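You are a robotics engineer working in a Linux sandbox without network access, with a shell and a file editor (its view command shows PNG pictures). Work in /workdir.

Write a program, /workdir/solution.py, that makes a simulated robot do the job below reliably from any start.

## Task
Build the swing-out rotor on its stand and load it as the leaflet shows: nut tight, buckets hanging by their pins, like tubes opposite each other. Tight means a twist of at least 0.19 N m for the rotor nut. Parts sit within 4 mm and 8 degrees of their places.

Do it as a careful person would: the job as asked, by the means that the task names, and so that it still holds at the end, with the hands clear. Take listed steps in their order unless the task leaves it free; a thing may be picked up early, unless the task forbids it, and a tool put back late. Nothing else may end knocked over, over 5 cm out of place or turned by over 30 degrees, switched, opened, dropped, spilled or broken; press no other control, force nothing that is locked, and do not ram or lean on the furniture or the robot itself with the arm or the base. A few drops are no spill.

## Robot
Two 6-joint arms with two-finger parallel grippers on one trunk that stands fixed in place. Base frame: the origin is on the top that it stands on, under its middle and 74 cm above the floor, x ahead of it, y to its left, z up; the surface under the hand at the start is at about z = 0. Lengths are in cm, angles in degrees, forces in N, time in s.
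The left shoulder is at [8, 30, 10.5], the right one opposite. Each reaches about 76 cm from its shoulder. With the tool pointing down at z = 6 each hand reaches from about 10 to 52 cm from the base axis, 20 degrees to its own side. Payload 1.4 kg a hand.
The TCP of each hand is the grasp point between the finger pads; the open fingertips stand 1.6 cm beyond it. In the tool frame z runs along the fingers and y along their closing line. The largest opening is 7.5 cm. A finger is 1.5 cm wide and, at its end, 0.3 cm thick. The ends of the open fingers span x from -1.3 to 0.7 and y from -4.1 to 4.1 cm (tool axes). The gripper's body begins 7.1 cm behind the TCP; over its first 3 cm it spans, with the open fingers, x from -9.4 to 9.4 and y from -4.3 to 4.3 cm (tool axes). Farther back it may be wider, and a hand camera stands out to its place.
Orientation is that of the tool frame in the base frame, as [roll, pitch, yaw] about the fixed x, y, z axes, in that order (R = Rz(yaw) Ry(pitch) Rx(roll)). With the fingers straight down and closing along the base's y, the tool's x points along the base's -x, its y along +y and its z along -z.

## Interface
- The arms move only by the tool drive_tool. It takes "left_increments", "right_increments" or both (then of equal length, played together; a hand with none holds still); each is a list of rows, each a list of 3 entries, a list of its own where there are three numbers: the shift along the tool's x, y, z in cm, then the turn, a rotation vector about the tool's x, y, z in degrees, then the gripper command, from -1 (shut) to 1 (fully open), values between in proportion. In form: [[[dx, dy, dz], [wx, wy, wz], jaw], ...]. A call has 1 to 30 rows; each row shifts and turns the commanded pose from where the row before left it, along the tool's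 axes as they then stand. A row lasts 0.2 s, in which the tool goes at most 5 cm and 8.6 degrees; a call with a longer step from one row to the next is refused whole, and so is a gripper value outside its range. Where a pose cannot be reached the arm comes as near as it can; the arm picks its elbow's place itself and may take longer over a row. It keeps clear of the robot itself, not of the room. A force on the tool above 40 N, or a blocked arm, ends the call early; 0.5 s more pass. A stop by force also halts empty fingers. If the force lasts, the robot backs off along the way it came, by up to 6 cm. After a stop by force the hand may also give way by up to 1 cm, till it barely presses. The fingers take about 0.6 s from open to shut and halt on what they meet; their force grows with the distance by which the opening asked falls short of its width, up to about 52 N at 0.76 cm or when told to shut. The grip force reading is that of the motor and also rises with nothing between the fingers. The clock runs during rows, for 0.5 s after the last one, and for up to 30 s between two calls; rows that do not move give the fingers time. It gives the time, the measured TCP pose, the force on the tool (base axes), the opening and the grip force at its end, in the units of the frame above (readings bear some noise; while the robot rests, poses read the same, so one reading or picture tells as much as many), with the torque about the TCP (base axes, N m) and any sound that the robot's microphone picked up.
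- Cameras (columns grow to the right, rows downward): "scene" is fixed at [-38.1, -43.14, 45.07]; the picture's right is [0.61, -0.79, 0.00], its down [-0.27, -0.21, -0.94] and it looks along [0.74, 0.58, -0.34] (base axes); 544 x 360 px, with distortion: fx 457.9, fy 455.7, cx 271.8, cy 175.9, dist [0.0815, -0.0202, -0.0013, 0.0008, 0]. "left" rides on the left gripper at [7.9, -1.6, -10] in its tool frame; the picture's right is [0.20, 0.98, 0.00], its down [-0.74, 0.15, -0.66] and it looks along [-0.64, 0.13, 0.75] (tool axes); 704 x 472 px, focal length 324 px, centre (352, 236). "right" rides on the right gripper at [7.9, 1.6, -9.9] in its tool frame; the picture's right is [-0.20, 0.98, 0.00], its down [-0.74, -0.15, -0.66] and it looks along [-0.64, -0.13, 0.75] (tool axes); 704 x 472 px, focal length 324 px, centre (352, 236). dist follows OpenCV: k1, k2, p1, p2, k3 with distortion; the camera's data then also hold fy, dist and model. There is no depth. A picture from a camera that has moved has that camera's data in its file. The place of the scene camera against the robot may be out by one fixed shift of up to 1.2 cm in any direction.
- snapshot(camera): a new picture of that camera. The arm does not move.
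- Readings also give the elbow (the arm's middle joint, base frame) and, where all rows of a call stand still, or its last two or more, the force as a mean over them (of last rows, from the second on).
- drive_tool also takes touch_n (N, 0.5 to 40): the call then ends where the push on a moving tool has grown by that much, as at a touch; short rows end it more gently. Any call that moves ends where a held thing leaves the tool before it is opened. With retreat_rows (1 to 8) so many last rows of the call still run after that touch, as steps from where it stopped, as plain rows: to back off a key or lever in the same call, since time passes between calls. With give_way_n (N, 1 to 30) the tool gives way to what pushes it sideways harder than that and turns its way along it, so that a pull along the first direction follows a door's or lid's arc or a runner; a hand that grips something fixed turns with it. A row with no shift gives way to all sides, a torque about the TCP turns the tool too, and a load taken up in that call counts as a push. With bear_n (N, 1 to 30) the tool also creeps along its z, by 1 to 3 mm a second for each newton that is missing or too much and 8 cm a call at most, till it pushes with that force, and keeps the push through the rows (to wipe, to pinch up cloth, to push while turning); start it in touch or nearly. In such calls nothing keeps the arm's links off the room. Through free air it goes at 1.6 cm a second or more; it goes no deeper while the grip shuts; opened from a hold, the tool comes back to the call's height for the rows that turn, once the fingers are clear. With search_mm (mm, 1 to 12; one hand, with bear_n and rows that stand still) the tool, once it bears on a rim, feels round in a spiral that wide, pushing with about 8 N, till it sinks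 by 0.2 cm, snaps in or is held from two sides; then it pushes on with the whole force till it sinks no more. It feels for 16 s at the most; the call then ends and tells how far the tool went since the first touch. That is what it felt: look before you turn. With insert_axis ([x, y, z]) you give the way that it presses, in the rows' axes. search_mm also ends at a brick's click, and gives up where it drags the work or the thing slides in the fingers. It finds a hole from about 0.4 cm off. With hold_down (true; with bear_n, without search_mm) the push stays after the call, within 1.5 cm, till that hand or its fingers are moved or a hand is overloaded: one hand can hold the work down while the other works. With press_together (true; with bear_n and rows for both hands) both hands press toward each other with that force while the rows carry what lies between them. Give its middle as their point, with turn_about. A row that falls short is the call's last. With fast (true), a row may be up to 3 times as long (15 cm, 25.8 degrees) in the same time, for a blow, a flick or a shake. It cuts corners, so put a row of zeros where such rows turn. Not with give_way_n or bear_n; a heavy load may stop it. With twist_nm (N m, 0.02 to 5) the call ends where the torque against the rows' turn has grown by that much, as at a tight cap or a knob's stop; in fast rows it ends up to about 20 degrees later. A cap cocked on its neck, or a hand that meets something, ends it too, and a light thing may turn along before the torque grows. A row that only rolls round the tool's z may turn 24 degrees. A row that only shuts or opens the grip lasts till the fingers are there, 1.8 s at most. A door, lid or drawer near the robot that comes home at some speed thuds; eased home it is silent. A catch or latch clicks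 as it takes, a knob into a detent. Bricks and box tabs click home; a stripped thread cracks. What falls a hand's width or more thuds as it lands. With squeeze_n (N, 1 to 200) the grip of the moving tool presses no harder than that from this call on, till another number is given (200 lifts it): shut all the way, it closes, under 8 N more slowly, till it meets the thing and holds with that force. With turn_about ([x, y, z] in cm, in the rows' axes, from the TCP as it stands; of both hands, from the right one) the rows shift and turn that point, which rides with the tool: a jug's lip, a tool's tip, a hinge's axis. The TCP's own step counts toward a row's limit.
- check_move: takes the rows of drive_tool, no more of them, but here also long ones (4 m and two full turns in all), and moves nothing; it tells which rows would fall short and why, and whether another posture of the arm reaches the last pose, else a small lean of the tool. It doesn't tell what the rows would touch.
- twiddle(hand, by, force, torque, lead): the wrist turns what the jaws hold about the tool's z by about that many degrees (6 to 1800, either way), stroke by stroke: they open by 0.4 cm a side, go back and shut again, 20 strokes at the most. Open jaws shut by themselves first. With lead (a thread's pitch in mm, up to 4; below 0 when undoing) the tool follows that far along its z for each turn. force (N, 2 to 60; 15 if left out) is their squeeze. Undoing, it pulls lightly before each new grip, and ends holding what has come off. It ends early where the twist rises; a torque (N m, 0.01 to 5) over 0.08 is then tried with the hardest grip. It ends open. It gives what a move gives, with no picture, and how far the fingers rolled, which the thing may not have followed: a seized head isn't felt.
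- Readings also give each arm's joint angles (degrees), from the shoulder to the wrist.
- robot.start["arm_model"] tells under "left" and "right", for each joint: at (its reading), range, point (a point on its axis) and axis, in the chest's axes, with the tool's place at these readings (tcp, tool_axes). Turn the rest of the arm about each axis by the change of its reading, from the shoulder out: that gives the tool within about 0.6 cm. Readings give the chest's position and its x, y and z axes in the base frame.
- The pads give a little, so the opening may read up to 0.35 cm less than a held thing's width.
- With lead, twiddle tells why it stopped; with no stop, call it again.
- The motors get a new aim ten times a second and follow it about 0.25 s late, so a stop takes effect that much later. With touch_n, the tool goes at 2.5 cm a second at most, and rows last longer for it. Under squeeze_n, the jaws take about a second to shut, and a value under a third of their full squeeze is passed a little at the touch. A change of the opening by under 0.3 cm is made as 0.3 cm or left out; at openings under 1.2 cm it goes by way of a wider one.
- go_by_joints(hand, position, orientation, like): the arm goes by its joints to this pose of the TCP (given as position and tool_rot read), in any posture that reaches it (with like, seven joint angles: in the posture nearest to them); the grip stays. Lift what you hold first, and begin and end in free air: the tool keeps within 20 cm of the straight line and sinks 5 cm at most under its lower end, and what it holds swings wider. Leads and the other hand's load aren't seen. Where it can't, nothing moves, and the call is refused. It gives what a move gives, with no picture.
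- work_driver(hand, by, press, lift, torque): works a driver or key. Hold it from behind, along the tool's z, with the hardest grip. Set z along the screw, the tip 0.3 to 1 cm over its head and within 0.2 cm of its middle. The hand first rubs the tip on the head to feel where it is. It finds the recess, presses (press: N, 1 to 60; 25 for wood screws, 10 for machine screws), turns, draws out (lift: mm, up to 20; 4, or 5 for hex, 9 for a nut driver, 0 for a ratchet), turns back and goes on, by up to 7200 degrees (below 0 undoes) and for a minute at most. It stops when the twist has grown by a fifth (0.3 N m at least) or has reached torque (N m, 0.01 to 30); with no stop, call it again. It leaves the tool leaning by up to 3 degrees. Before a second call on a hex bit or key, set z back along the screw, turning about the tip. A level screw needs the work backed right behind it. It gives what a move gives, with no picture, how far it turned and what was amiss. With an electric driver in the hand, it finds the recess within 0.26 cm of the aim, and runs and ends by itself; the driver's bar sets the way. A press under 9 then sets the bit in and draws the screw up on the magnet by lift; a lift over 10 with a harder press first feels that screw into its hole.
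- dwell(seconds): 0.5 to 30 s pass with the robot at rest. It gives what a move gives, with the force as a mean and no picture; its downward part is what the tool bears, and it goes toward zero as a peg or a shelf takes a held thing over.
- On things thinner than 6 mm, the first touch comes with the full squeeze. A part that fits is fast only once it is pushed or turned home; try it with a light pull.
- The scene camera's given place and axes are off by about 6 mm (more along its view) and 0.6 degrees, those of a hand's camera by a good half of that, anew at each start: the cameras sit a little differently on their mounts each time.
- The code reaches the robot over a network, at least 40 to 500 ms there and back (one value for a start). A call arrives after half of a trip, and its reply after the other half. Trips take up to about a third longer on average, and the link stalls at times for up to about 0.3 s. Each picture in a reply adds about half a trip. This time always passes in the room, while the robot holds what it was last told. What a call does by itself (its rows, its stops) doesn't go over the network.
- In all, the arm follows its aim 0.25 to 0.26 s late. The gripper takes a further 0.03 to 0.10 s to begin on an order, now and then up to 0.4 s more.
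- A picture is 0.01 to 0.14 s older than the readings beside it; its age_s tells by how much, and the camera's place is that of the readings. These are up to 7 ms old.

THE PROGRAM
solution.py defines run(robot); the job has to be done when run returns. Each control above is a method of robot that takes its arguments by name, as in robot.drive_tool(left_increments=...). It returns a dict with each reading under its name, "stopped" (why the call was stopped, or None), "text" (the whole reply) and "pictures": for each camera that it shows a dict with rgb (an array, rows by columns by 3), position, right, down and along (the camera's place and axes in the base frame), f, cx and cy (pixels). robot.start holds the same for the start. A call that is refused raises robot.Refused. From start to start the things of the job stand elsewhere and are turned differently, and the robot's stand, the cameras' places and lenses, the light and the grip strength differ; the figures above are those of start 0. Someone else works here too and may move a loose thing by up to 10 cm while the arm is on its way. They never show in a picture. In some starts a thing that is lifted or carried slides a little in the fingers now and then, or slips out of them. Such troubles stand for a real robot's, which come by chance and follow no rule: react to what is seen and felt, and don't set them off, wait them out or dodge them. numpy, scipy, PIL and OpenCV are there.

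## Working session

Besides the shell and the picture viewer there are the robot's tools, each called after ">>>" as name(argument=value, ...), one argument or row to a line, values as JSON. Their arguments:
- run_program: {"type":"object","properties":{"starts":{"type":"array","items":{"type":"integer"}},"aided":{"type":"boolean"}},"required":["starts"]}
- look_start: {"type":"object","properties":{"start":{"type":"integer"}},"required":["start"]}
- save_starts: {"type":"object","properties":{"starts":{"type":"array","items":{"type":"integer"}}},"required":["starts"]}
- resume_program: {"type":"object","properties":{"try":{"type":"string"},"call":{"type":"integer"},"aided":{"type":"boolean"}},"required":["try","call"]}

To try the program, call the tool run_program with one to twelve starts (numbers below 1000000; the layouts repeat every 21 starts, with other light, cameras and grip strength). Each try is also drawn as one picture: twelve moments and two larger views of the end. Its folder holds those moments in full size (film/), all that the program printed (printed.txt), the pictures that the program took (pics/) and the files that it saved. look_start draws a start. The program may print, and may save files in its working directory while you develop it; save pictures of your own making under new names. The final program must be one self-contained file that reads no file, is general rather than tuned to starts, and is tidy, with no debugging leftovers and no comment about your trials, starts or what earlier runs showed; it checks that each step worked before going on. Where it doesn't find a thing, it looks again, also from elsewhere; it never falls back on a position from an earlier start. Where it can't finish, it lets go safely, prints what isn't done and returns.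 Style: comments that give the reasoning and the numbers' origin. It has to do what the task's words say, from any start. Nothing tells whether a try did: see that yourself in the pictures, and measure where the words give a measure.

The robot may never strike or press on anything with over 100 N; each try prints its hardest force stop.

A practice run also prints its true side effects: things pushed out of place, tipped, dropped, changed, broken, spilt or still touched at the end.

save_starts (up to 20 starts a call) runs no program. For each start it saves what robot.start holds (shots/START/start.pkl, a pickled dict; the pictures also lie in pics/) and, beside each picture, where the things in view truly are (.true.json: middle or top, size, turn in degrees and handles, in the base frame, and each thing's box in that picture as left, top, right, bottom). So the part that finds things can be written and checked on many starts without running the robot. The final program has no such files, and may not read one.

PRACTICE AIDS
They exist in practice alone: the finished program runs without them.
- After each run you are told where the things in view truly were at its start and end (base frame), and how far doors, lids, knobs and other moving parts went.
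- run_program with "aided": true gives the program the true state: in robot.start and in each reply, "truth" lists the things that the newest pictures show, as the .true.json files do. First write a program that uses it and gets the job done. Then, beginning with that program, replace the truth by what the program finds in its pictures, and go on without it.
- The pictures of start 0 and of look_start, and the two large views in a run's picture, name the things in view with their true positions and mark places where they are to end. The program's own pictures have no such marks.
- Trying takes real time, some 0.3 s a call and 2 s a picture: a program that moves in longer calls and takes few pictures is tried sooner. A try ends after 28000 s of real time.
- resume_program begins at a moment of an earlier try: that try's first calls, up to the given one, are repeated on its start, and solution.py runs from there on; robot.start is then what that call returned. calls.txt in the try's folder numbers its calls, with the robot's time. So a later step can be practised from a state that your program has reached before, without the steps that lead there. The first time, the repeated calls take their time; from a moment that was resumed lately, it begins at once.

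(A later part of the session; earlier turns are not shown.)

```bash
cd /workdir && cat src/j_job.py
```

```text
# ---------------------------------------------------------------------------- the job

class Seat(typing.NamedTuple):
    """A place for a part, at `local` in the parent thing's frame (or on the table).

    The part passes over the parent when it is `entry` higher, and begins to fit at `mouth`
    higher, where it should be `within` that much of the middle. If `keyed`, its turn matters.
    """

    parent: typing.Optional[Thing]
    local: np.ndarray
    entry: float
    mouth: float
    within: float
    keyed: bool = True

    @property
    def frame(self):
        """Upright under the mouth, even if the parent is a bucket that hangs a little askew."""
        if not self.parent:
            return self.local
        frame = self.parent.frame @ self.local
        return upright(carry(frame, self.mouth * EZ) - self.mouth * EZ, yaw_of(frame))

    @property
    def deep(self):
        """Whether it is a long smooth bore, which guides the part by itself."""
        return self.mouth > 5

    @property
    def chain(self):
        return [self.parent, *self.parent.bearers] if self.parent else []

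    def in_view(self, arm, tool):
        """Whether its mouth is well inside the picture's near edge, 36 degrees off the middle."""
        _, down, along = carry(inv(tool @ arm.eye.mount), carry(self.frame, self.mouth * EZ))
        return down > -0.6 * along


ROTOR_LEVEL = SHOULDER + COLLAR.height
WASHER_LEVEL = ROTOR_LEVEL + ROTOR.height
NUT_LEVEL = WASHER_LEVEL + WASHER.height
THREAD = 0.8  # the nut drops on to the stud until it is this far from the washer
TWIST = 0.29  # N m beyond friction: 0.19 is asked, and the stand begins to spin at about 0.8
SLEEVE_FLOOR, TUBE_FLOOR = 0.8, 0.6  # of a sleeve in its bucket, and of a tube in its sleeve
ORDER = ([COLLAR], [ROTOR], [WASHER], [NUT], [BUCKET], [SLEEVE], TUBES)
TOLERANCE = (0.4, 8.0)  # how far off and how askew the task lets a part sit
SPARE_ROUNDS = 14  # for troubles, in each step of the leaflet
REGRIP = -30.0  # the merit of a grip on a lying part that will only do to lay it down elsewhere
HOVER = 1.4  # the room under a part, or under the fingertips, before they come down


def clearance(shape, frame):
    """How high a hand rises from its grip for the fingertips to be well over the part."""
    return HOVER + (shape.radius + 0.8 if lies(frame) else shape.height - GRIPS[shape].floor)


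def pick_lift(shape, frame):
    """How high a hand stands over its grip to look, and to draw the part out."""
    return RACK.height + 1 if shape in TUBES and not lies(frame) else clearance(shape, frame)


def spot_at(frame, keyed=False):
    """A place on the table to set a part down on for a while."""
    return Seat(None, frame, 0.5, 0.0, 0.5, keyed)


def home_of(thing):
    """The place where a part stands now: on the table, or in a hole of the rack."""
    frame, depth = upright(thing.place, yaw_of(thing.frame)), RACK.height - TUBE_FOOT
    return Seat(None, frame, depth + 0.5, depth, 0.15) if thing.shape in TUBES else spot_at(frame)


def by_foot(shape, local):
    """Whether a part with this pose in the tool frame is held far below its head."""
    return carry(inv(local), PAD)[2] < GRIPS[shape].floor - 2


def slant_of(local):
    """The pitch at which a hand holds a part upright, given the part's pose in the tool frame."""
    return math.degrees(math.atan2(-local[0, 2], -local[2, 2]))


def slant_cost(shape, pitch):
    """What a hand's pitch costs in fitting a part: the camera must look down on the close fits.

    Past 33 degrees it loses sight of a tube's tip, but that finds its hole from 5 mm off.
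    """
    cost = np.where(pitch > 33, 3.0, 0.0) if shape in TUBES else np.where(pitch > 47, np.inf, 0.0)
    return np.where((pitch < -25) | (pitch > 78), np.inf, cost)


def trouble_cost(arm, thing):
    """What each grip on a part costs for the troubles that like grips gave: three rule it out."""
    tools = grips_on(thing.shape, thing.frame)
    count = np.zeros(tools.shape[:2])
    for tool in (tool for each, tool in thing.failed if each is arm):
        steps = (inv(tool) @ tools).reshape(-1, 4, 4)
        count.flat += np.exp(-(norm(rotvec(steps)) / 25) ** 2 - (norm(steps[:, :3, 3]) / 5) ** 2)
    return np.where(count > 2.5, np.inf, 3 * np.maximum(count, count ** 3))


class Job(Lookout):
    inspected = tight = reviewed = False
    fruitless = 0  # searches
    targets = ()  # the seats still to try for the held part, the best first
    target = None  # the one that it is being fitted into

    def seats_for(self, shape):
        """The free seats for this kind of part, farthest first, as a hand reaches over the near."""
        world = self.world
        if shape is BUCKET:
            place = pose((FORK_RADIUS, 0, FORK_FLOOR + PIN_RADIUS - PIN_HEIGHT))
            seats = [Seat(world.of(ROTOR)[0], upright((0, 0, 0), yaw) @ place, 6.3, 1.0, 0.06)
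                     for yaw in range(0, 360, 90)]
        elif shape is SLEEVE or shape in TUBES:
            holder, floor, within = ((BUCKET, SLEEVE_FLOOR, 0.06) if shape is SLEEVE
                                     else (SLEEVE, TUBE_FLOOR, 0.15))
            seats = [Seat(thing, pose(floor * EZ), holder.height - floor, holder.height - floor,
                          within) for thing in world.of(holder) if thing.seat]
        else:
            level, mouth, within = {COLLAR: (SHOULDER, SHAFT_TOP, 0.09),
                                    ROTOR: (ROTOR_LEVEL, SHAFT_TOP, 0.05),
                                    WASHER: (WASHER_LEVEL, STUD_TOP, 0.05),
                                    NUT: (NUT_LEVEL + THREAD, STUD_TOP, 0.05)}[shape]
            seats = [Seat(world.of(STAND)[0], pose(level * EZ), STUD_TOP - level, mouth - level,
                          within)]
        done = [thing for thing in world.of(*(TUBES if shape in TUBES else [shape])) if thing.seat]

        def allowed(seat):
            # Seats side by side are 9 cm apart, opposite ones 12.7. Like tubes go opposite.
            apart = [(norm(seat.frame[:2, 3] - thing.place[:2]), thing.shape) for thing in done]
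            return all(distance > 4 and (shape not in TUBES or (distance > 11) == (other is shape))
                       for distance, other in apart)

        return sorted(filter(allowed, seats), key=self.nearness)

    def nearness(self, seat):
        return -norm(seat.frame[:3, 3] - self.arms[0].foot)

    def under(self, seat):
        """What a seat rests on: the grips are made to pass it closely."""
        on_stand = seat.parent and seat.parent.shape is STAND
        return [thing for thing in self.world.things
                if thing is seat.parent or (on_stand and thing.parent is seat.parent)]

    def merits(self, arm, thing, frame=None, seat=None):
        """The merit of each grip on a part: where it stands or would stand, or in a seat."""
        shape = thing.shape
        frame = seat.frame if seat else thing.frame if frame is None else frame
        lift = seat.entry + HOVER if seat else pick_lift(shape, frame)
        skip = [thing, *self.under(seat)] if seat else [thing, thing.parent]
        tools = grips_on(shape, frame)
        return self.planner.merit(arm, tools, lift, opening_for(shape, frame), skip)

    def room_at(self, spots, thing):
        """How far each of these spots on the table is from all that stands there but one thing."""
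        return np.min([other.distance(spots.reshape(-1, 3)) for other in self.world.things
                       if not other.parent and other is not thing], 0).reshape(spots.shape[:-1])

    def free_spots(self, thing, radius):
        """Spots on the table with this much room and some to spare, to set a part down on."""
        width = int(4 * radius + 8)
        table = cv2.blur(self.world.table, (width, width)).ravel()
        spots = TABLE_GRID[(table > -0.1) & (TABLE_GRID % 2 == 0).all(1)]
        for other in self.world.things:
            if other is not thing:
                spots = spots[other.distance(spots) > radius + 3.5 + 3 * (other.shape is STAND)]
        return spots[norm(spots - MAST_PLACE) > 14 + radius]

    def handovers(self, thing, period, picks, ends):
        """Options, as plan() lists them, to set a part down for the other hand or a better grip."""
        last = max(self.arms, key=lambda arm: ends[arm].max())
        spots = self.free_spots(thing, thing.shape.radius)
        for arm in (arm for arm in self.arms if np.isfinite(picks[arm].max())):
            cost = sum((norm(spots - each.foot) - best) ** 2
                       for each, best in ((last, 28), (arm, 33 + 10 * (arm is last))))
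            for _ in range(min(5, len(spots))):
                spot = spots[cost.argmin()]
                cost[norm(spots - spot) < 5] = np.inf
                there = {each: self.merits(each, thing, upright(spot)) for each in {arm, last}}
                for k in range(int(period // 10) or 1):
                    put, take = (np.roll(there[each], -k, 0) if period else
                                 over_turns(there[each], 0) for each in (arm, last))
                    rest = (take + ends[last]).max() / 2 - 2.5
                    yield ((picks[arm] + over_turns(put, period)) / 2 + rest, arm,
                           spot_at(upright(spot, YAWS[k]), period > 0))

    def righting(self, thing, at_seat):
        """The merit of each grip on a lying part for what follows, given the pitches' at its seat.

        The hand tips by a right angle. Then a tube goes to its seat, and others on to the table.
        """
        shape, frame, pitch = thing.shape, thing.frame, LYING_PITCHES + 90 - 180 * BEHIND
        if shape in TUBES:
            merits = np.interp(pitch, PITCHES, np.maximum(at_seat, REGRIP), REGRIP, REGRIP)
        else:  # beyond these pitches the hand would meet the table, or a finger the bucket's pin
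            fits = (pitch < 75) & (pitch > (0 if shape is BUCKET else -57))
            merits = np.where(fits, (48 - abs(pitch)) / 4 - 3 * BEHIND, REGRIP)
        merits = np.where(SWIVEL, REGRIP - 2, np.where(BY_FOOT, REGRIP, merits))
        # If it is swivelled, its other end must not be pressed against anything.
        ways = heading(bearing_of(frame[:3, 2]) + 180 * (1 - BY_FOOT) + SWIVEL)
        spots = carry(grips_on(shape, frame)[:, 0], [PAD]) + np.c_[[0.4, 0.8]] * shape.height * ways
        free = self.room_at(spots, thing).min(1, keepdims=True) > shape.radius + 0.4
        return np.where((SWIVEL == 0) | free, merits, -np.inf)

    def plan(self, thing, seat):
        """The best way to take a part toward its seat: merit, arm, grip and where it goes next."""
        shape, fallen = thing.shape, lies(thing.frame)
        period = shape.period if thing.turn_known else 0
        picks = {arm: self.merits(arm, thing) - trouble_cost(arm, thing) for arm in self.arms}
        ends = {arm: over_turns(self.merits(arm, thing, seat=seat), period)
                - slant_cost(shape, PITCHES) for arm in self.arms}
        if fallen:
            ends = {arm: self.righting(thing, ends[arm].max(0)) for arm in self.arms}
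        options = [(picks[arm] + ends[arm], arm, seat) for arm in self.arms]
        if shape not in TUBES and not fallen and max(merits.max() for merits, *_ in options) < 0.4:
            options += self.handovers(thing, period, picks, ends)
        merits, arm, target = max(options, key=lambda option: option[0].max())
        return merits.max(), arm, np.unravel_index(merits.argmax(), merits.shape), target

    def inspect(self, thing, enough, others=()):
        """Looks at a thing from close by and from different sides, until it was seen often enough.

        For each picture that showed it, tells which of the others were seen.
        """
        sightings, used = [], []
        for _ in range(enough + 3):
            top = max(each.place[2] + each.shape.height for each in [thing, *others])
            tools = pose([*thing.place[:2], top + 3], hand_axes(YAWS[:, None], PITCHES))
            merits = np.array([self.planner.merit(arm, tools, 1.3, OPEN, ()) for arm in self.arms])
            for yaw in used:
                merits -= 2 * np.exp(-(wrap(YAWS - yaw) / 35) ** 2)[:, None]
            if not np.isfinite(merits.max()):
                break
            arm, yaw, pitch = np.unravel_index(merits.argmax(), merits.shape)
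            used.append(YAWS[yaw])
            self.move(self.arms[arm], tools[yaw, pitch], OPEN)
            seen, *rest = self.look(self.arms[arm], thing, *others)
            sightings += [rest] if seen else []
            if len(sightings) == enough or thing not in self.world.things:
                break
        return sightings

    def headroom(self, arm, tool, gap, least, *skip):
        """How far a hand can go straight up from a pose: at best until it is over all parts."""
        lifts = np.arange(least, max(12.5 - tool[2, 3], least + 0.5), 1.0)
        tools = raised(tool, lifts)
        free = ((self.planner.leeway(arm, tools) > 2)
                & (self.planner.room(arm, tools, gap, arm.load, skip) > 0.5))
        return lifts[max(np.cumprod(free).sum() - 1, 0)]

    def pick(self, arm, thing, grip):
        """Takes a part. Returns False, with empty hand, if it stands otherwise than planned."""
        shape, planned, turn_known = thing.shape, thing.frame, thing.turn_known
        low, opening = clearance(shape, planned), opening_for(shape, planned)
        high = self.headroom(arm, grips_on(shape, planned)[grip], opening,
                             pick_lift(shape, planned), thing)
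        for k, lift in enumerate([high, low] if high > low + 2 else [low]):
            goal = raised(grips_on(shape, thing.frame)[grip], lift)
            if k == 0:
                self.move(arm, goal, opening)
            else:
                arm.follow([goal])
            seen = self.look(arm, thing)[0]
            if seen is False or (seen is None and lift == low):
                raise Trouble(f"the {shape.name} is not where it was")
            change = step_between(planned, thing.frame, thing.landmark)
            turned = (shape.period or lies(planned)) and abs(change[5]) > 10
            if norm(change[:3]) > 1.2 or turned or thing.turn_known != turn_known:
                return False
        if not turn_known and not lies(planned):
            raise Trouble(f"the pins of the {shape.name} are not seen")
        if not arm.reaches(raised(grips_on(shape, thing.frame)[grip], -0.3)):
            raise Trouble(f"the arm does not get down to the {shape.name}")
        for _ in range(3):
            goal = grips_on(shape, thing.frame)[grip]
            arm.arrive(goal, goal[:3, 3], 0.12, tries=2)
            if self.look(arm, thing)[0] is False:
                raise Trouble(f"the {shape.name} has moved away")
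            miss = grips_on(shape, thing.frame)[grip][:3, 3] - arm.true()[:3, 3]
            if norm(miss[:2]) < 0.22 and abs(miss[2]) < 0.12:
                break
        self.grasp(arm, thing)
        # A lying part may have its other end under the rotor.
< truncated lines 286-489 >
...ets = (self.targets.pop(0) for _ in range(len(self.targets)))
        for target in itertools.chain(targets, self.ways_down(arm)):
            seat = self.turned(arm, target)
            if seat:
                return self.let_go(arm, self.insert(arm, seat))
        raise Trouble(f"there is no place to put the {arm.load.shape.name}")

    def transfer(self, thing, seat):
        """Brings a part to a seat, or a step nearer to it. Tells if there is a way to do so."""
        merit, arm, grip, target = self.plan(thing, seat)
        if not np.isfinite(merit):
            return False
        tool = grips_on(thing.shape, thing.frame)[grip]
        if not thing.parent and not lies(thing.frame):
            thing.homes = [home_of(thing)]
        # If the target will not do, another seat may; else the part is put back and taken anew.
        self.targets = [target, target, *self.seats_for(thing.shape), *thing.homes]
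        try:
            if self.pick(arm, thing, grip):
                self.place(arm)
        except Trouble:
            thing.failed.append((arm, tool))
            self.inspected &= thing.shape is not ROTOR  # the shaft's turn may be mistaken
            raise
        return True

    def pushes(self, thing):
        """Pushes that bring a part nearer to the open table: by how much, from where, which way."""
        shape, along = thing.shape, np.linspace(-1, 1, 7)
        body = carry(thing.frame, np.outer(1 + along, shape.middle)) * (1, 1, 0)
        across = np.cross(thing.frame[:3, 2], EZ)
        goals = self.free_spots(thing, 9.0)
        goals = goals[np.any([abs(norm(goals - arm.foot) - 33) < 12 for arm in self.arms], 0)]
        # They are short, as the part soon veers off the fingertips.
        for way, k, length in itertools.product(ring(1, 0, 18), (1, 3, 5), (2.5, 5)):
            # A rod that is pushed near one end turns about a point beyond its middle.
            swing = (1 + 3 * along[k] * along) / (1 + 3 * along[k] ** 2) - 1
            moves = way + np.outer(swing, across) * (across @ way)
            track = body + np.multiply.outer(np.linspace(0, length, 4), moves)
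            room = self.room_at(track, thing).min(1)
            before, after = norm(goals - track[[0, -1], :, None]).min((1, 2), initial=99)
            if before - after > 0.4 and room.min() > min(room[0], shape.radius + 0.5) - 0.2:
                behind = body[k] - np.outer(np.arange(0, 15, 0.5), way)
                clear = norm(behind[:, None] - body).min(1) > shape.radius + 1.3
                yield before - after, behind[clear.argmax()], (length + 1.0) * way

    def best_push(self, thing, lift):
        """The arm, first tool pose and shift of the best push, if one can be made."""
        options, merit = [], self.planner.merit
        for gain, start, shift in sorted(self.pushes(thing), key=lambda push: -push[0]):
            # The fingertips go as low as they do for the nut.
            tools = grips_on(NUT, pose(start)).reshape(-1, 4, 4)
            for arm in self.arms:
                merits = merit(arm, tools, lift, 0.0, ())
                for later in pose([shift / 2, shift]):
                    fit = np.isfinite(merits)
                    if fit.any():
                        merits[fit] = np.minimum(merits[fit],
                                                 merit(arm, later @ tools[fit], 0, 0.0, [thing]))
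                if np.isfinite(merits.max()):
                    options.append((gain + merits.max() / 2, arm, tools[merits.argmax()], shift))
            if len(options) >= 4:
                break
        return max(options, key=lambda option: option[0])[1:] if options else None

    def nudge(self, thing):
        """Pushes a part that no grip can reach, with the fingers shut. Tells if it could."""
        place, lift = thing.place, 2 * thing.shape.radius
        racked = thing.shape in TUBES and not lies(thing.frame)
        push = not racked and self.best_push(thing, lift)
        if push:
            arm, tool, shift = push
            self.move(arm, raised(tool, lift), 0.0)
            if self.look(arm, thing)[0] is False or norm(thing.place - place) > 1:
                raise Trouble(f"the {thing.shape.name} is not where it was")
            arm.arrive(tool, tool[:3, 3], 0.2, tries=2)
            self.lose(thing)
            arm.follow(pose(np.outer([*np.linspace(0, 1, 24), 1, 0.5, 0], shift)) @ tool)
            arm.rise(lift)
        return bool(push)

    def fit_one(self, shapes):
        """Brings one part of these kinds to its seat, or a step nearer to it."""
        pairs = [(thing, seat) for shape in shapes for seat in self.seats_for(shape)
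                 for thing in self.world.of(shape) if not thing.seat]
        pairs.sort(key=lambda pair: (round(self.nearness(pair[1]), 1),
                                     norm(pair[0].place - self.arms[0].foot)))
        if not pairs:
            raise Trouble(f"no {shapes[0].name} can be found")
        thing = pairs[0][0]
        if not any(self.transfer(*pair) for pair in pairs) and not self.nudge(thing):
            thing.failed.clear()
            if not self.inspect(thing, 1):  # the map may be mistaken, or the part may have rolled
                self.lose(thing)
            raise Trouble(f"no {shapes[0].name} can be reached")

    def check(self, thing):
        """Finds out how a part sits that was let go over its seat, and sets it anew if need be."""
        if not self.inspect(thing, 2):  # it may have stayed at the mouth
            self.world.put(thing, thing.parent, raised(thing.seat.local, thing.seat.mouth), ASKEW)
            if not self.inspect(thing, 2):
                self.lose(thing)
                raise Trouble(f"the {thing.shape.name} is not in its place")
        thing.checked = self.sits(thing)
        if not thing.checked:
            self.transfer(thing, thing.seat)
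            raise Trouble(f"the {thing.shape.name} did not sit right")

    def stroke_for(self, nut):
        """The arm, first yaw, pitch and sweep of the best clockwise stroke round the nut."""
        seat = nut.seat._replace(local=pose(NUT_LEVEL * EZ), entry=THREAD + 1)
        merits = np.array([self.merits(arm, nut, seat=seat) for arm in self.arms])
        worst = np.minimum.accumulate([np.roll(merits, k, 1) for k in range(19)])
        worst = worst + 1.2 * np.sqrt(np.arange(19))[:, None, None, None]
        steps, arm, yaw, pitch = np.unravel_index(worst.argmax(), worst.shape)
        if steps < 3:
            raise Trouble("there is no room to turn the nut")
        return self.arms[arm], yaw, pitch, 10.0 * steps

    def nut_height(self, arm, nut):
        """Measures how far the nut still is from the washer."""
        self.world.loosen(nut, spread((0.01, 0.01, 0.07), 0.2))
        if not self.look(arm, nut, nut.parent)[0]:
            nut.checked = False
            raise Trouble("the nut is not seen on its stud")
        return nut.local[2, 3] - NUT_LEVEL

    def tighten(self):
        """Runs the nut down, stroke by stroke, until the hand has twice felt the twist asked."""
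        nut, opening = self.world.of(NUT)[0], GRIPS[NUT].width + SLACK
        arm, yaw, pitch, sweep = self.stroke_for(nut)
        turns = np.linspace(0, -sweep, int(sweep / 7.5) + 1)

        def tools():
            first = grips_on(NUT, upright(nut.place, yaw_of(nut.parent.frame)))[yaw, pitch]
            return np.array([about(nut.place, turn * EZ) @ first for turn in turns])

        at = len(turns) // 2
        self.move(arm, raised(tools()[at], NUT.height + 1), opening)
        self.nut_height(arm, nut)
        # The fingers slip at about 0.015 N m for each newton of squeeze, which spares the thread.
        squeeze, idle, felt = 30, [0.1], 0
        # The thread's pitch is 1.25 mm, so 6.5 turns lead down; twice as many are allowed.
        for _ in range(int(13 * 360 / sweep)):
            arm.follow(tools()[at::-1])
            height = self.nut_height(arm, nut)
            arm.arrive(tools()[0], nut.place, 0.15, tries=2)
            arm.shut(squeeze)
            aims = arm.aims_for(raised(tools(), -0.25 if height > THREAD - 0.15 else -0.08))
            # Fingers that slip for long climb off the nut, so near its seat it goes row by row.
            at, stride, twists = 0, 1 if height < 0.3 else 6, []
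            while at < len(aims) - 1 and felt < 2 and sum(each > TWIST / 2 for each in twists) < 4:
                arm.run(aims[at + 1:at + stride + 1])
                at = min(at + stride, len(aims) - 1)
                twists.append(arm.twist - np.median(idle))
                felt += twists[-1] > TWIST
                if twists[-1] < TWIST / 2:
                    idle.append(arm.twist)
            arm.set_opening(opening)
            if felt == 2:
                arm.rise(NUT.height + 1)
                if self.nut_height(arm, nut) > 0.25:
                    raise Trouble("the nut jams before it is down")
                nut.seat, self.tight = nut.seat._replace(local=pose(NUT_LEVEL * EZ)), True
                return
            squeeze += 8 * (max(twists) > TWIST / 2)
        raise Trouble("the nut does not get tight")

    def recover(self):
        """After a trouble: finds out what the hands still hold, and lifts them straight clear."""
        for arm in self.arms:
            if arm.parked:
                continue
            arm.play([arm.aim] * 3)
            if arm.load and not arm.holds():
                self.dropped.add(arm.load.shape)
                seat = self.target
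                if seat and seat.parent and norm(arm.load.place[:2] - seat.frame[:2, 3]) < 1:
                    self.note_released(arm, seat)  # it may well have dropped into its place
                else:
                    self.lose(arm.load)
                    arm.load = None
            if not arm.load and arm.opening == 0 and arm.gap > 0.4:
                arm.set_opening(arm.gap + 1.1)
            lifts = np.arange(0, 12, 0.5)
            tools = raised(arm.true(), lifts)
            room = self.planner.room(arm, tools, arm.gap, arm.load)
            merits = np.minimum(room, 1.2) + 0.3 * np.minimum(lifts, 3) * (room[0] < 3)
            reached = np.cumprod(self.planner.leeway(arm, tools) > 1)
            arm.rise(lifts[np.argmax(np.where(reached, merits, -np.inf))])

    def lacking(self, shapes):
        """How many parts of these kinds are not in their seats."""
        return sum(shape.count - sum(bool(thing.seat) for thing in self.world.of(shape))
                   for shape in shapes)

    def open_step(self):
        """The kinds of part of the first step that is not done; None if all are."""
        return next((shapes for shapes in ORDER
                     if self.lacking(shapes) or (NUT in shapes and not self.tight)), None)

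    def undone(self):
        if not self.world:
            return ["all"]
        steps = [f"{self.lacking([shape])} x {shape.name}" for shapes in ORDER for shape in shapes
                 if self.lacking([shape])]
        return steps + ["tightening the nut"] * (not self.tight) or ["the last check"]

    def advance(self):
        """Does the next thing that is due. Returns False once there is none."""
        holding = [arm for arm in self.arms if arm.load]
        unchecked = [thing for thing in self.world.things if thing.seat and not thing.checked]
        shapes = self.open_step()
        if holding:
            self.place(holding[0])
        elif unchecked:
            self.check(unchecked[0])
        elif not shapes:
            if self.reviewed:
                return False
            self.reviewed = True
            self.review()
        elif not self.world.of(STAND)[0].turn_known or not self.inspected:
            self.inspected = len(self.inspect(self.world.of(STAND)[0], 2)) > 0
            if not (self.inspected and self.world.of(STAND)[0].turn_known):
                raise Trouble("the stand's shaft is not seen")
        elif NUT in shapes and any(nut.seat for nut in self.world.of(NUT)):
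            self.tighten()
        else:
            if self.fruitless < 4 and not self.search(shapes):
                self.fruitless += 1
            self.fit_one(shapes)
        return True

    def work(self):
        rounds, shaken = collections.Counter(), False
        while True:
            shapes = self.open_step() or TUBES
            rounds[shapes[0]] += 1
            if rounds[shapes[0]] > SPARE_ROUNDS + 3 * sum(shape.count for shape in shapes):
                raise Stuck("too much has gone wrong")
            try:
                if shaken:
                    self.recover()
                shaken = False
                if not self.advance():
                    return
            except Trouble as trouble:
                print(trouble)
                shaken = True

    def review(self):
        """Looks over the loaded rotor from two sides. Only the tubes can still be set anew."""
        parts = [thing for thing in self.world.things if thing.seat]
        for thing in parts:  # they are measured afresh
            self.world.put(thing, thing.parent, thing.seat.local, play_of(thing.shape))
        sightings = self.inspect(self.world.of(STAND)[0], 2, parts)
        for thing, seen in zip(parts, zip(*sightings)):
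            gone = thing.shape in TUBES and False in seen and not any(seen)
            if gone or not self.sits(thing, *TOLERANCE):
                print(f"a {thing.shape.name} does not look right")
                thing.checked = thing.shape not in TUBES

    def build(self):
        self.survey()
        self.search(PARTS)
        if not self.world.of(STAND):
            raise Stuck("the stand is not found")
        self.work()

    def leave(self):
        """Sets down what a hand still holds, and takes both hands clear."""
        for arm in self.arms:
            self.targets = list(arm.load.homes) if arm.load else []
            for _ in range(3 * bool(arm.load)):
                with contextlib.suppress(Trouble):
                    self.recover()
                    if arm.load:
                        self.place(arm)
            if arm.load:  # all else has failed, so it is let go as low as there is room for
                lifts = np.arange(0, -20, -0.5)
                room = self.planner.room(arm, raised(arm.true(), lifts), arm.gap, arm.load)
                with contextlib.suppress(Trouble):
                    arm.sink(-lifts[np.argmax(room < 0.3)])
                arm.load, arm.opening = None, min(arm.gap + 1.1, OPEN)
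        for arm in 2 * self.arms:
            with contextlib.suppress(Trouble):
                self.recover()
                self.park(arm)


def run(robot):
    job = Job(robot)
    try:
        job.build()
        print("The rotor is built and loaded.")
    except (Stuck, Trouble) as reason:
        print(f"Given up: {reason}. Not done: {', '.join(job.undone())}.")
    if job.world:
        job.leave()
```

```bash
cd /workdir && sed -n 283,492p src/j_job.py
```

```text
                break
        self.grasp(arm, thing)
        # A lying part may have its other end under the rotor.
        arm.rise(self.headroom(arm, arm.true(), arm.gap, 1.5) if lies(planned) else high)
        return True

    def grasp(self, arm, thing):
        """Shuts the fingers on a part, which then rides with the hand in the map."""
        shape, local = thing.shape, inv(arm.true()) @ thing.frame
        arm.shut(GRIPS[shape].squeeze)
        # The pads give by up to 0.35. A lying part may be held by its narrower foot, or askew.
        excess = arm.gap - GRIPS[shape].width + 0.6 * by_foot(shape, local)
        if not -0.55 - 0.7 * lies(thing.frame) < excess < 0.35 + 1.8 * lies(thing.frame):
            raise Trouble(f"the fingers missed the {shape.name}")
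        # They set the part midway between them, and parallel to them unless it jams.
        at = carry(inv(local), PAD) * EZ
        held, axis = carry(local, at), local[:3, 2]
        askew = math.degrees(math.asin(axis[1]))
        jam = np.clip(excess / 0.7, 0, 1) * (abs(askew) > 12)
        straighten = about(held, unit(np.cross(EY, axis)) * askew * (1 - jam))
        doubt = spread(0.08, 2.0 if shape in TUBES else 1.2) + jam * spread(0.2, 4)
        self.world.put(thing, arm, pose(-held[1] * EY) @ straighten @ local,
                       lever(-at) @ doubt @ lever(-at).T)
        arm.load, thing.seat, thing.checked, self.target = thing, None, False, None

    def turned(self, arm, seat):
        """The seat in the turn that suits the held part best; None if there is no such turn."""
        shape, local = arm.load.shape, arm.load.local
        if seat.mouth and (by_foot(shape, local) or np.isinf(slant_cost(shape, slant_of(local)))):
            return None
        turns = pose(axes=rot(np.outer(np.arange(0, 360, seat.keyed and shape.period or 10), EZ)))
        merits = self.planner.merit(arm, seat.frame @ turns @ inv(local), seat.entry + HOVER,
                                    arm.gap + 1.0, self.under(seat))
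        if not np.isfinite(merits.max()):
            return None
        return seat._replace(local=seat.local @ turns[merits.argmax()])

    def bring(self, arm, seat):
        """Brings the held part over its seat. Returns the seat in the turn that is to be used."""
        tool = raised(seat.frame @ inv(arm.load.local), seat.entry + HOVER)
        if seat.parent and not seat.in_view(arm, tool):
            # A long part in a slanting hand hides its seat, so first look from farther back.
            ahead = heading(hand_angles(tool)[0])
            views = np.array([pose(up * EZ - back * ahead) @ tool
                              for back in (3, 6, 9, 12, 15) for up in (0, 1.5, 3, 5, -3)])
            good = ((self.planner.leeway(arm, views) > 2)
                    & (self.planner.room(arm, views, arm.gap, arm.load) > 0.6)
                    & [seat.in_view(arm, view) for view in views])
            if good.any():
                self.move(arm, views[good.argmax()])
                self.sight(arm, seat)
        for _ in range(2):  # once more if the part or its seat turns out to have shifted
            seat = self.target = self.turned(arm, seat)
            if not seat:
                raise Trouble(f"the {arm.load.shape.name} has slid too far in the fingers")
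            self.move(arm, raised(seat.frame @ inv(arm.load.local), seat.entry + HOVER))
            self.sight(arm, seat)
            miss = step_between(arm.load.frame, raised(seat.frame, seat.entry + HOVER),
                                arm.load.place)
            if norm(miss[:3]) < 1.2 and norm(miss[3:5]) < 4:
                break
        return seat

    def sight(self, arm, seat):
        """Measures the held part and its seat in one picture."""
        self.world.loosen(arm.load, 0.001 * slacks_of(arm.load)[0] + spread(0.01, 0.1))
        seen = self.look(arm, arm.load, *seat.chain)
        if seen[0] is False:  # it may have swung far
            self.world.loosen(arm.load, 8 * slacks_of(arm.load)[0])
            seen = self.look(arm, arm.load, *seat.chain)
        if not seen[0] and seat.mouth:  # unseen, it can only be set down on the table
            self.targets = [each for k, each in enumerate(self.targets) if k < 1 or not each.mouth]
            raise Trouble(f"the {arm.load.shape.name} is not seen in the hand")
        if False in seen[1:] and not any(seen[1:]):
            raise Trouble(f"the {seat.parent.shape.name} is not where it was")

    def line_up(self, arm, seat, height):
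        """Holds the part this high over its seat, and corrects until a picture agrees."""
        for _ in range(4):
            wanted = raised(seat.frame, height)
            arm.arrive(wanted @ inv(arm.load.local), wanted[:3, 3], seat.within)
            self.sight(arm, seat)
            miss = step_between(arm.load.frame, raised(seat.frame, height), arm.load.place)
            twist = abs(miss[5]) if arm.load.shape.period and seat.mouth else 0
            if norm(miss[:2]) < 1.3 * seat.within and norm(miss[3:5]) < 1.5 and twist < 1:
                break

    @staticmethod
    def height_over(arm, seat):
        return arm.load.landmark[2] - carry(seat.frame, arm.load.shape.landmark)[2]

    def lower(self, arm, seat, level):
        """Lowers the held part to a level over its seat. Tells if it got there."""
        start = self.height_over(arm, seat)
        for asked in np.linspace(start, level, max(int((start - level) / 1.3), 0) + 2)[1:]:
            arm.sink(self.height_over(arm, seat) - asked)
            # The arm gives way by 1 cm to 10 N, so a part that is held up is pressed gently.
            for size in (0.1, 0.2, 0.3, None):
                height = self.height_over(arm, seat)
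                if height < asked + 0.22:
                    break
                if size is None:
                    return False
                self.wiggle(arm, size)
                if height < seat.mouth - 0.2:  # it is in its hole, so friction holds it back
                    arm.sink(np.clip(self.height_over(arm, seat) - asked, 0, 0.35))
        return True

    @staticmethod
    def wiggle(arm, size):
        """Feels round for the hole, rocking the part so that it does not jam."""
        aim, place, angles = arm.aim, arm.load.place, np.arange(12) * 60.0
        rocked = arm.shake(aim, place, 1.2 * np.sin(np.radians(angles * 1.5 + 45)))
        twists = 16 * size * (arm.load.shape.period > 0) * np.sin(np.radians(angles / 2))
        arm.run([*(pose(size * heading(angle)) @ about(place, twist * EZ) @ each
                   for angle, twist, each in zip(angles, twists, rocked)), aim])

    def push_home(self, arm, seat):
        """Lowers a part that is lined up all the way. Tells if it went in."""
        thing = arm.load
        if not self.lower(arm, seat, max(seat.mouth - 0.7, 0)):
            return False
        # A part slides the last millimetre of a deep bore by itself. One that was held up may have
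        # slid between the fingers instead, and a tube swings aside unfelt, so it is checked early.
        for level in [seat.mouth - 2] * (thing.shape in TUBES) + [0.1 if seat.deep else -0.05]:
            self.lower(arm, seat, level)
            seen = self.look(arm, thing, *seat.chain)[0]
            aside = norm(carry(inv(thing.frame) @ seat.frame, seat.mouth * EZ)[:2])
            if (seen is False or aside > 1.3
                    or self.height_over(arm, seat) > level + (0.5 if seat.deep else 0.35)):
                return False
        return True

    def insert(self, arm, seat):
        """Puts the held part into its seat. Returns the seat in the turn that the part has."""
        seat = self.bring(arm, seat)
        if not seat.mouth:
            self.line_up(arm, seat, 0.7)
            arm.sink(self.height_over(arm, seat) + 0.2)
            return seat
        for _ in range(3):
            if seat.entry > seat.mouth + 1:
                self.line_up(arm, seat._replace(within=0.12), seat.entry + 0.3)
            self.line_up(arm, seat, seat.mouth + 0.2 + seat.within)
            if self.push_home(arm, seat):
                return seat
            arm.rise(max(seat.mouth + 0.5 - self.height_over(arm, seat), 0.3))
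            self.sight(arm, seat)
        raise Trouble(f"the {arm.load.shape.name} does not go into its place")

    def note_released(self, arm, seat):
        thing, arm.load = arm.load, None
        thing.seat, thing.merit, thing.strayed = seat if seat.parent else None, 1.0, False
        self.world.put(thing, seat.parent, seat.local, play_of(thing.shape) if seat.parent
                       else resting(thing.shape, seat.local, 0.4))

    def let_go(self, arm, seat):
        """Opens, draws back, and looks how the part sits."""
        thing = arm.load
        arm.set_opening(arm.gap + 1.1)
        self.note_released(arm, seat)
        if lies(seat.local):  # it settles and may roll, so it is found anew
            self.lose(thing)
        arm.rise(clearance(thing.shape, thing.frame))
        if self.look(arm, thing, *seat.chain)[0]:
            thing.checked = self.sits(thing)

    @staticmethod
    def sits(thing, within=0.3, tilt=5.0):
        """Whether a part is in its seat; unless told so, by a stricter measure than the task's."""
        if not thing.seat:
            return False
        landmark = thing.shape.landmark
        off = carry(thing.local, landmark) - carry(thing.seat.local, landmark)
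        straight = thing.seat.deep or tilt_of(thing.local) < tilt
        return straight and max(norm(off[:2]), off[2]) < within

    def ways_down(self, arm):
        """Spots in easy reach where the held part can stand or lie, ready for a new grip."""
        shape, base = arm.load.shape, arm.foot

        def some(radius):
            spots = self.free_spots(arm.load, radius)
            cost = abs(norm(spots - base) - 32) + 0.2 * norm(spots - self.world.of(STAND)[0].place)
            return spots[np.argsort(cost + 12 * self.planner.random.random(len(spots)))[:25]]

        def promising(spot):
            laid = Thing(shape, spot.frame, None)
            return any(self.plan(laid, seat)[0] > REGRIP / 2 for seat in self.seats_for(shape)[:1])

        standing, lying = [spot_at(upright(spot)) for spot in some(shape.radius)], []
        # It is laid down as flat as the hand can tip it.
        most = abs(LYING_PITCHES[0])
        pitch = np.clip(wrap(slant_of(arm.load.local) + 90, 180), -most, most)
        turns = hand_axes(YAWS, pitch) @ arm.load.local[:3, :3]
        middle = (shape.radius + abs(turns[0, 2, 2]) * shape.height / 2) * EZ
        for spot in some(shape.height / 2 - 1.5) if shape.fallen else ():
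            # The wrist tips back far enough for the next grip only if the part lies across the arm.
            across = abs(heading(bearing_of(turns[:, :, 2])) @ unit(spot - base) - 0.2) < 0.09
            lying += map(spot_at, pose(spot + middle, turns[across]) @ pose(-shape.middle))
        yield from () if shape in TUBES else standing
        yield from (spot for spot in lying if self.turned(arm, spot) and promising(spot))
        yield from standing + lying

    def place(self, arm):
        """Puts the held part into the first of its targets that this grip allows, or down."""
        targets = (self.targets.pop(0) for _ in range(len(self.targets)))
        for target in itertools.chain(targets, self.ways_down(arm)):
            seat = self.turned(arm, target)
            if seat:
```

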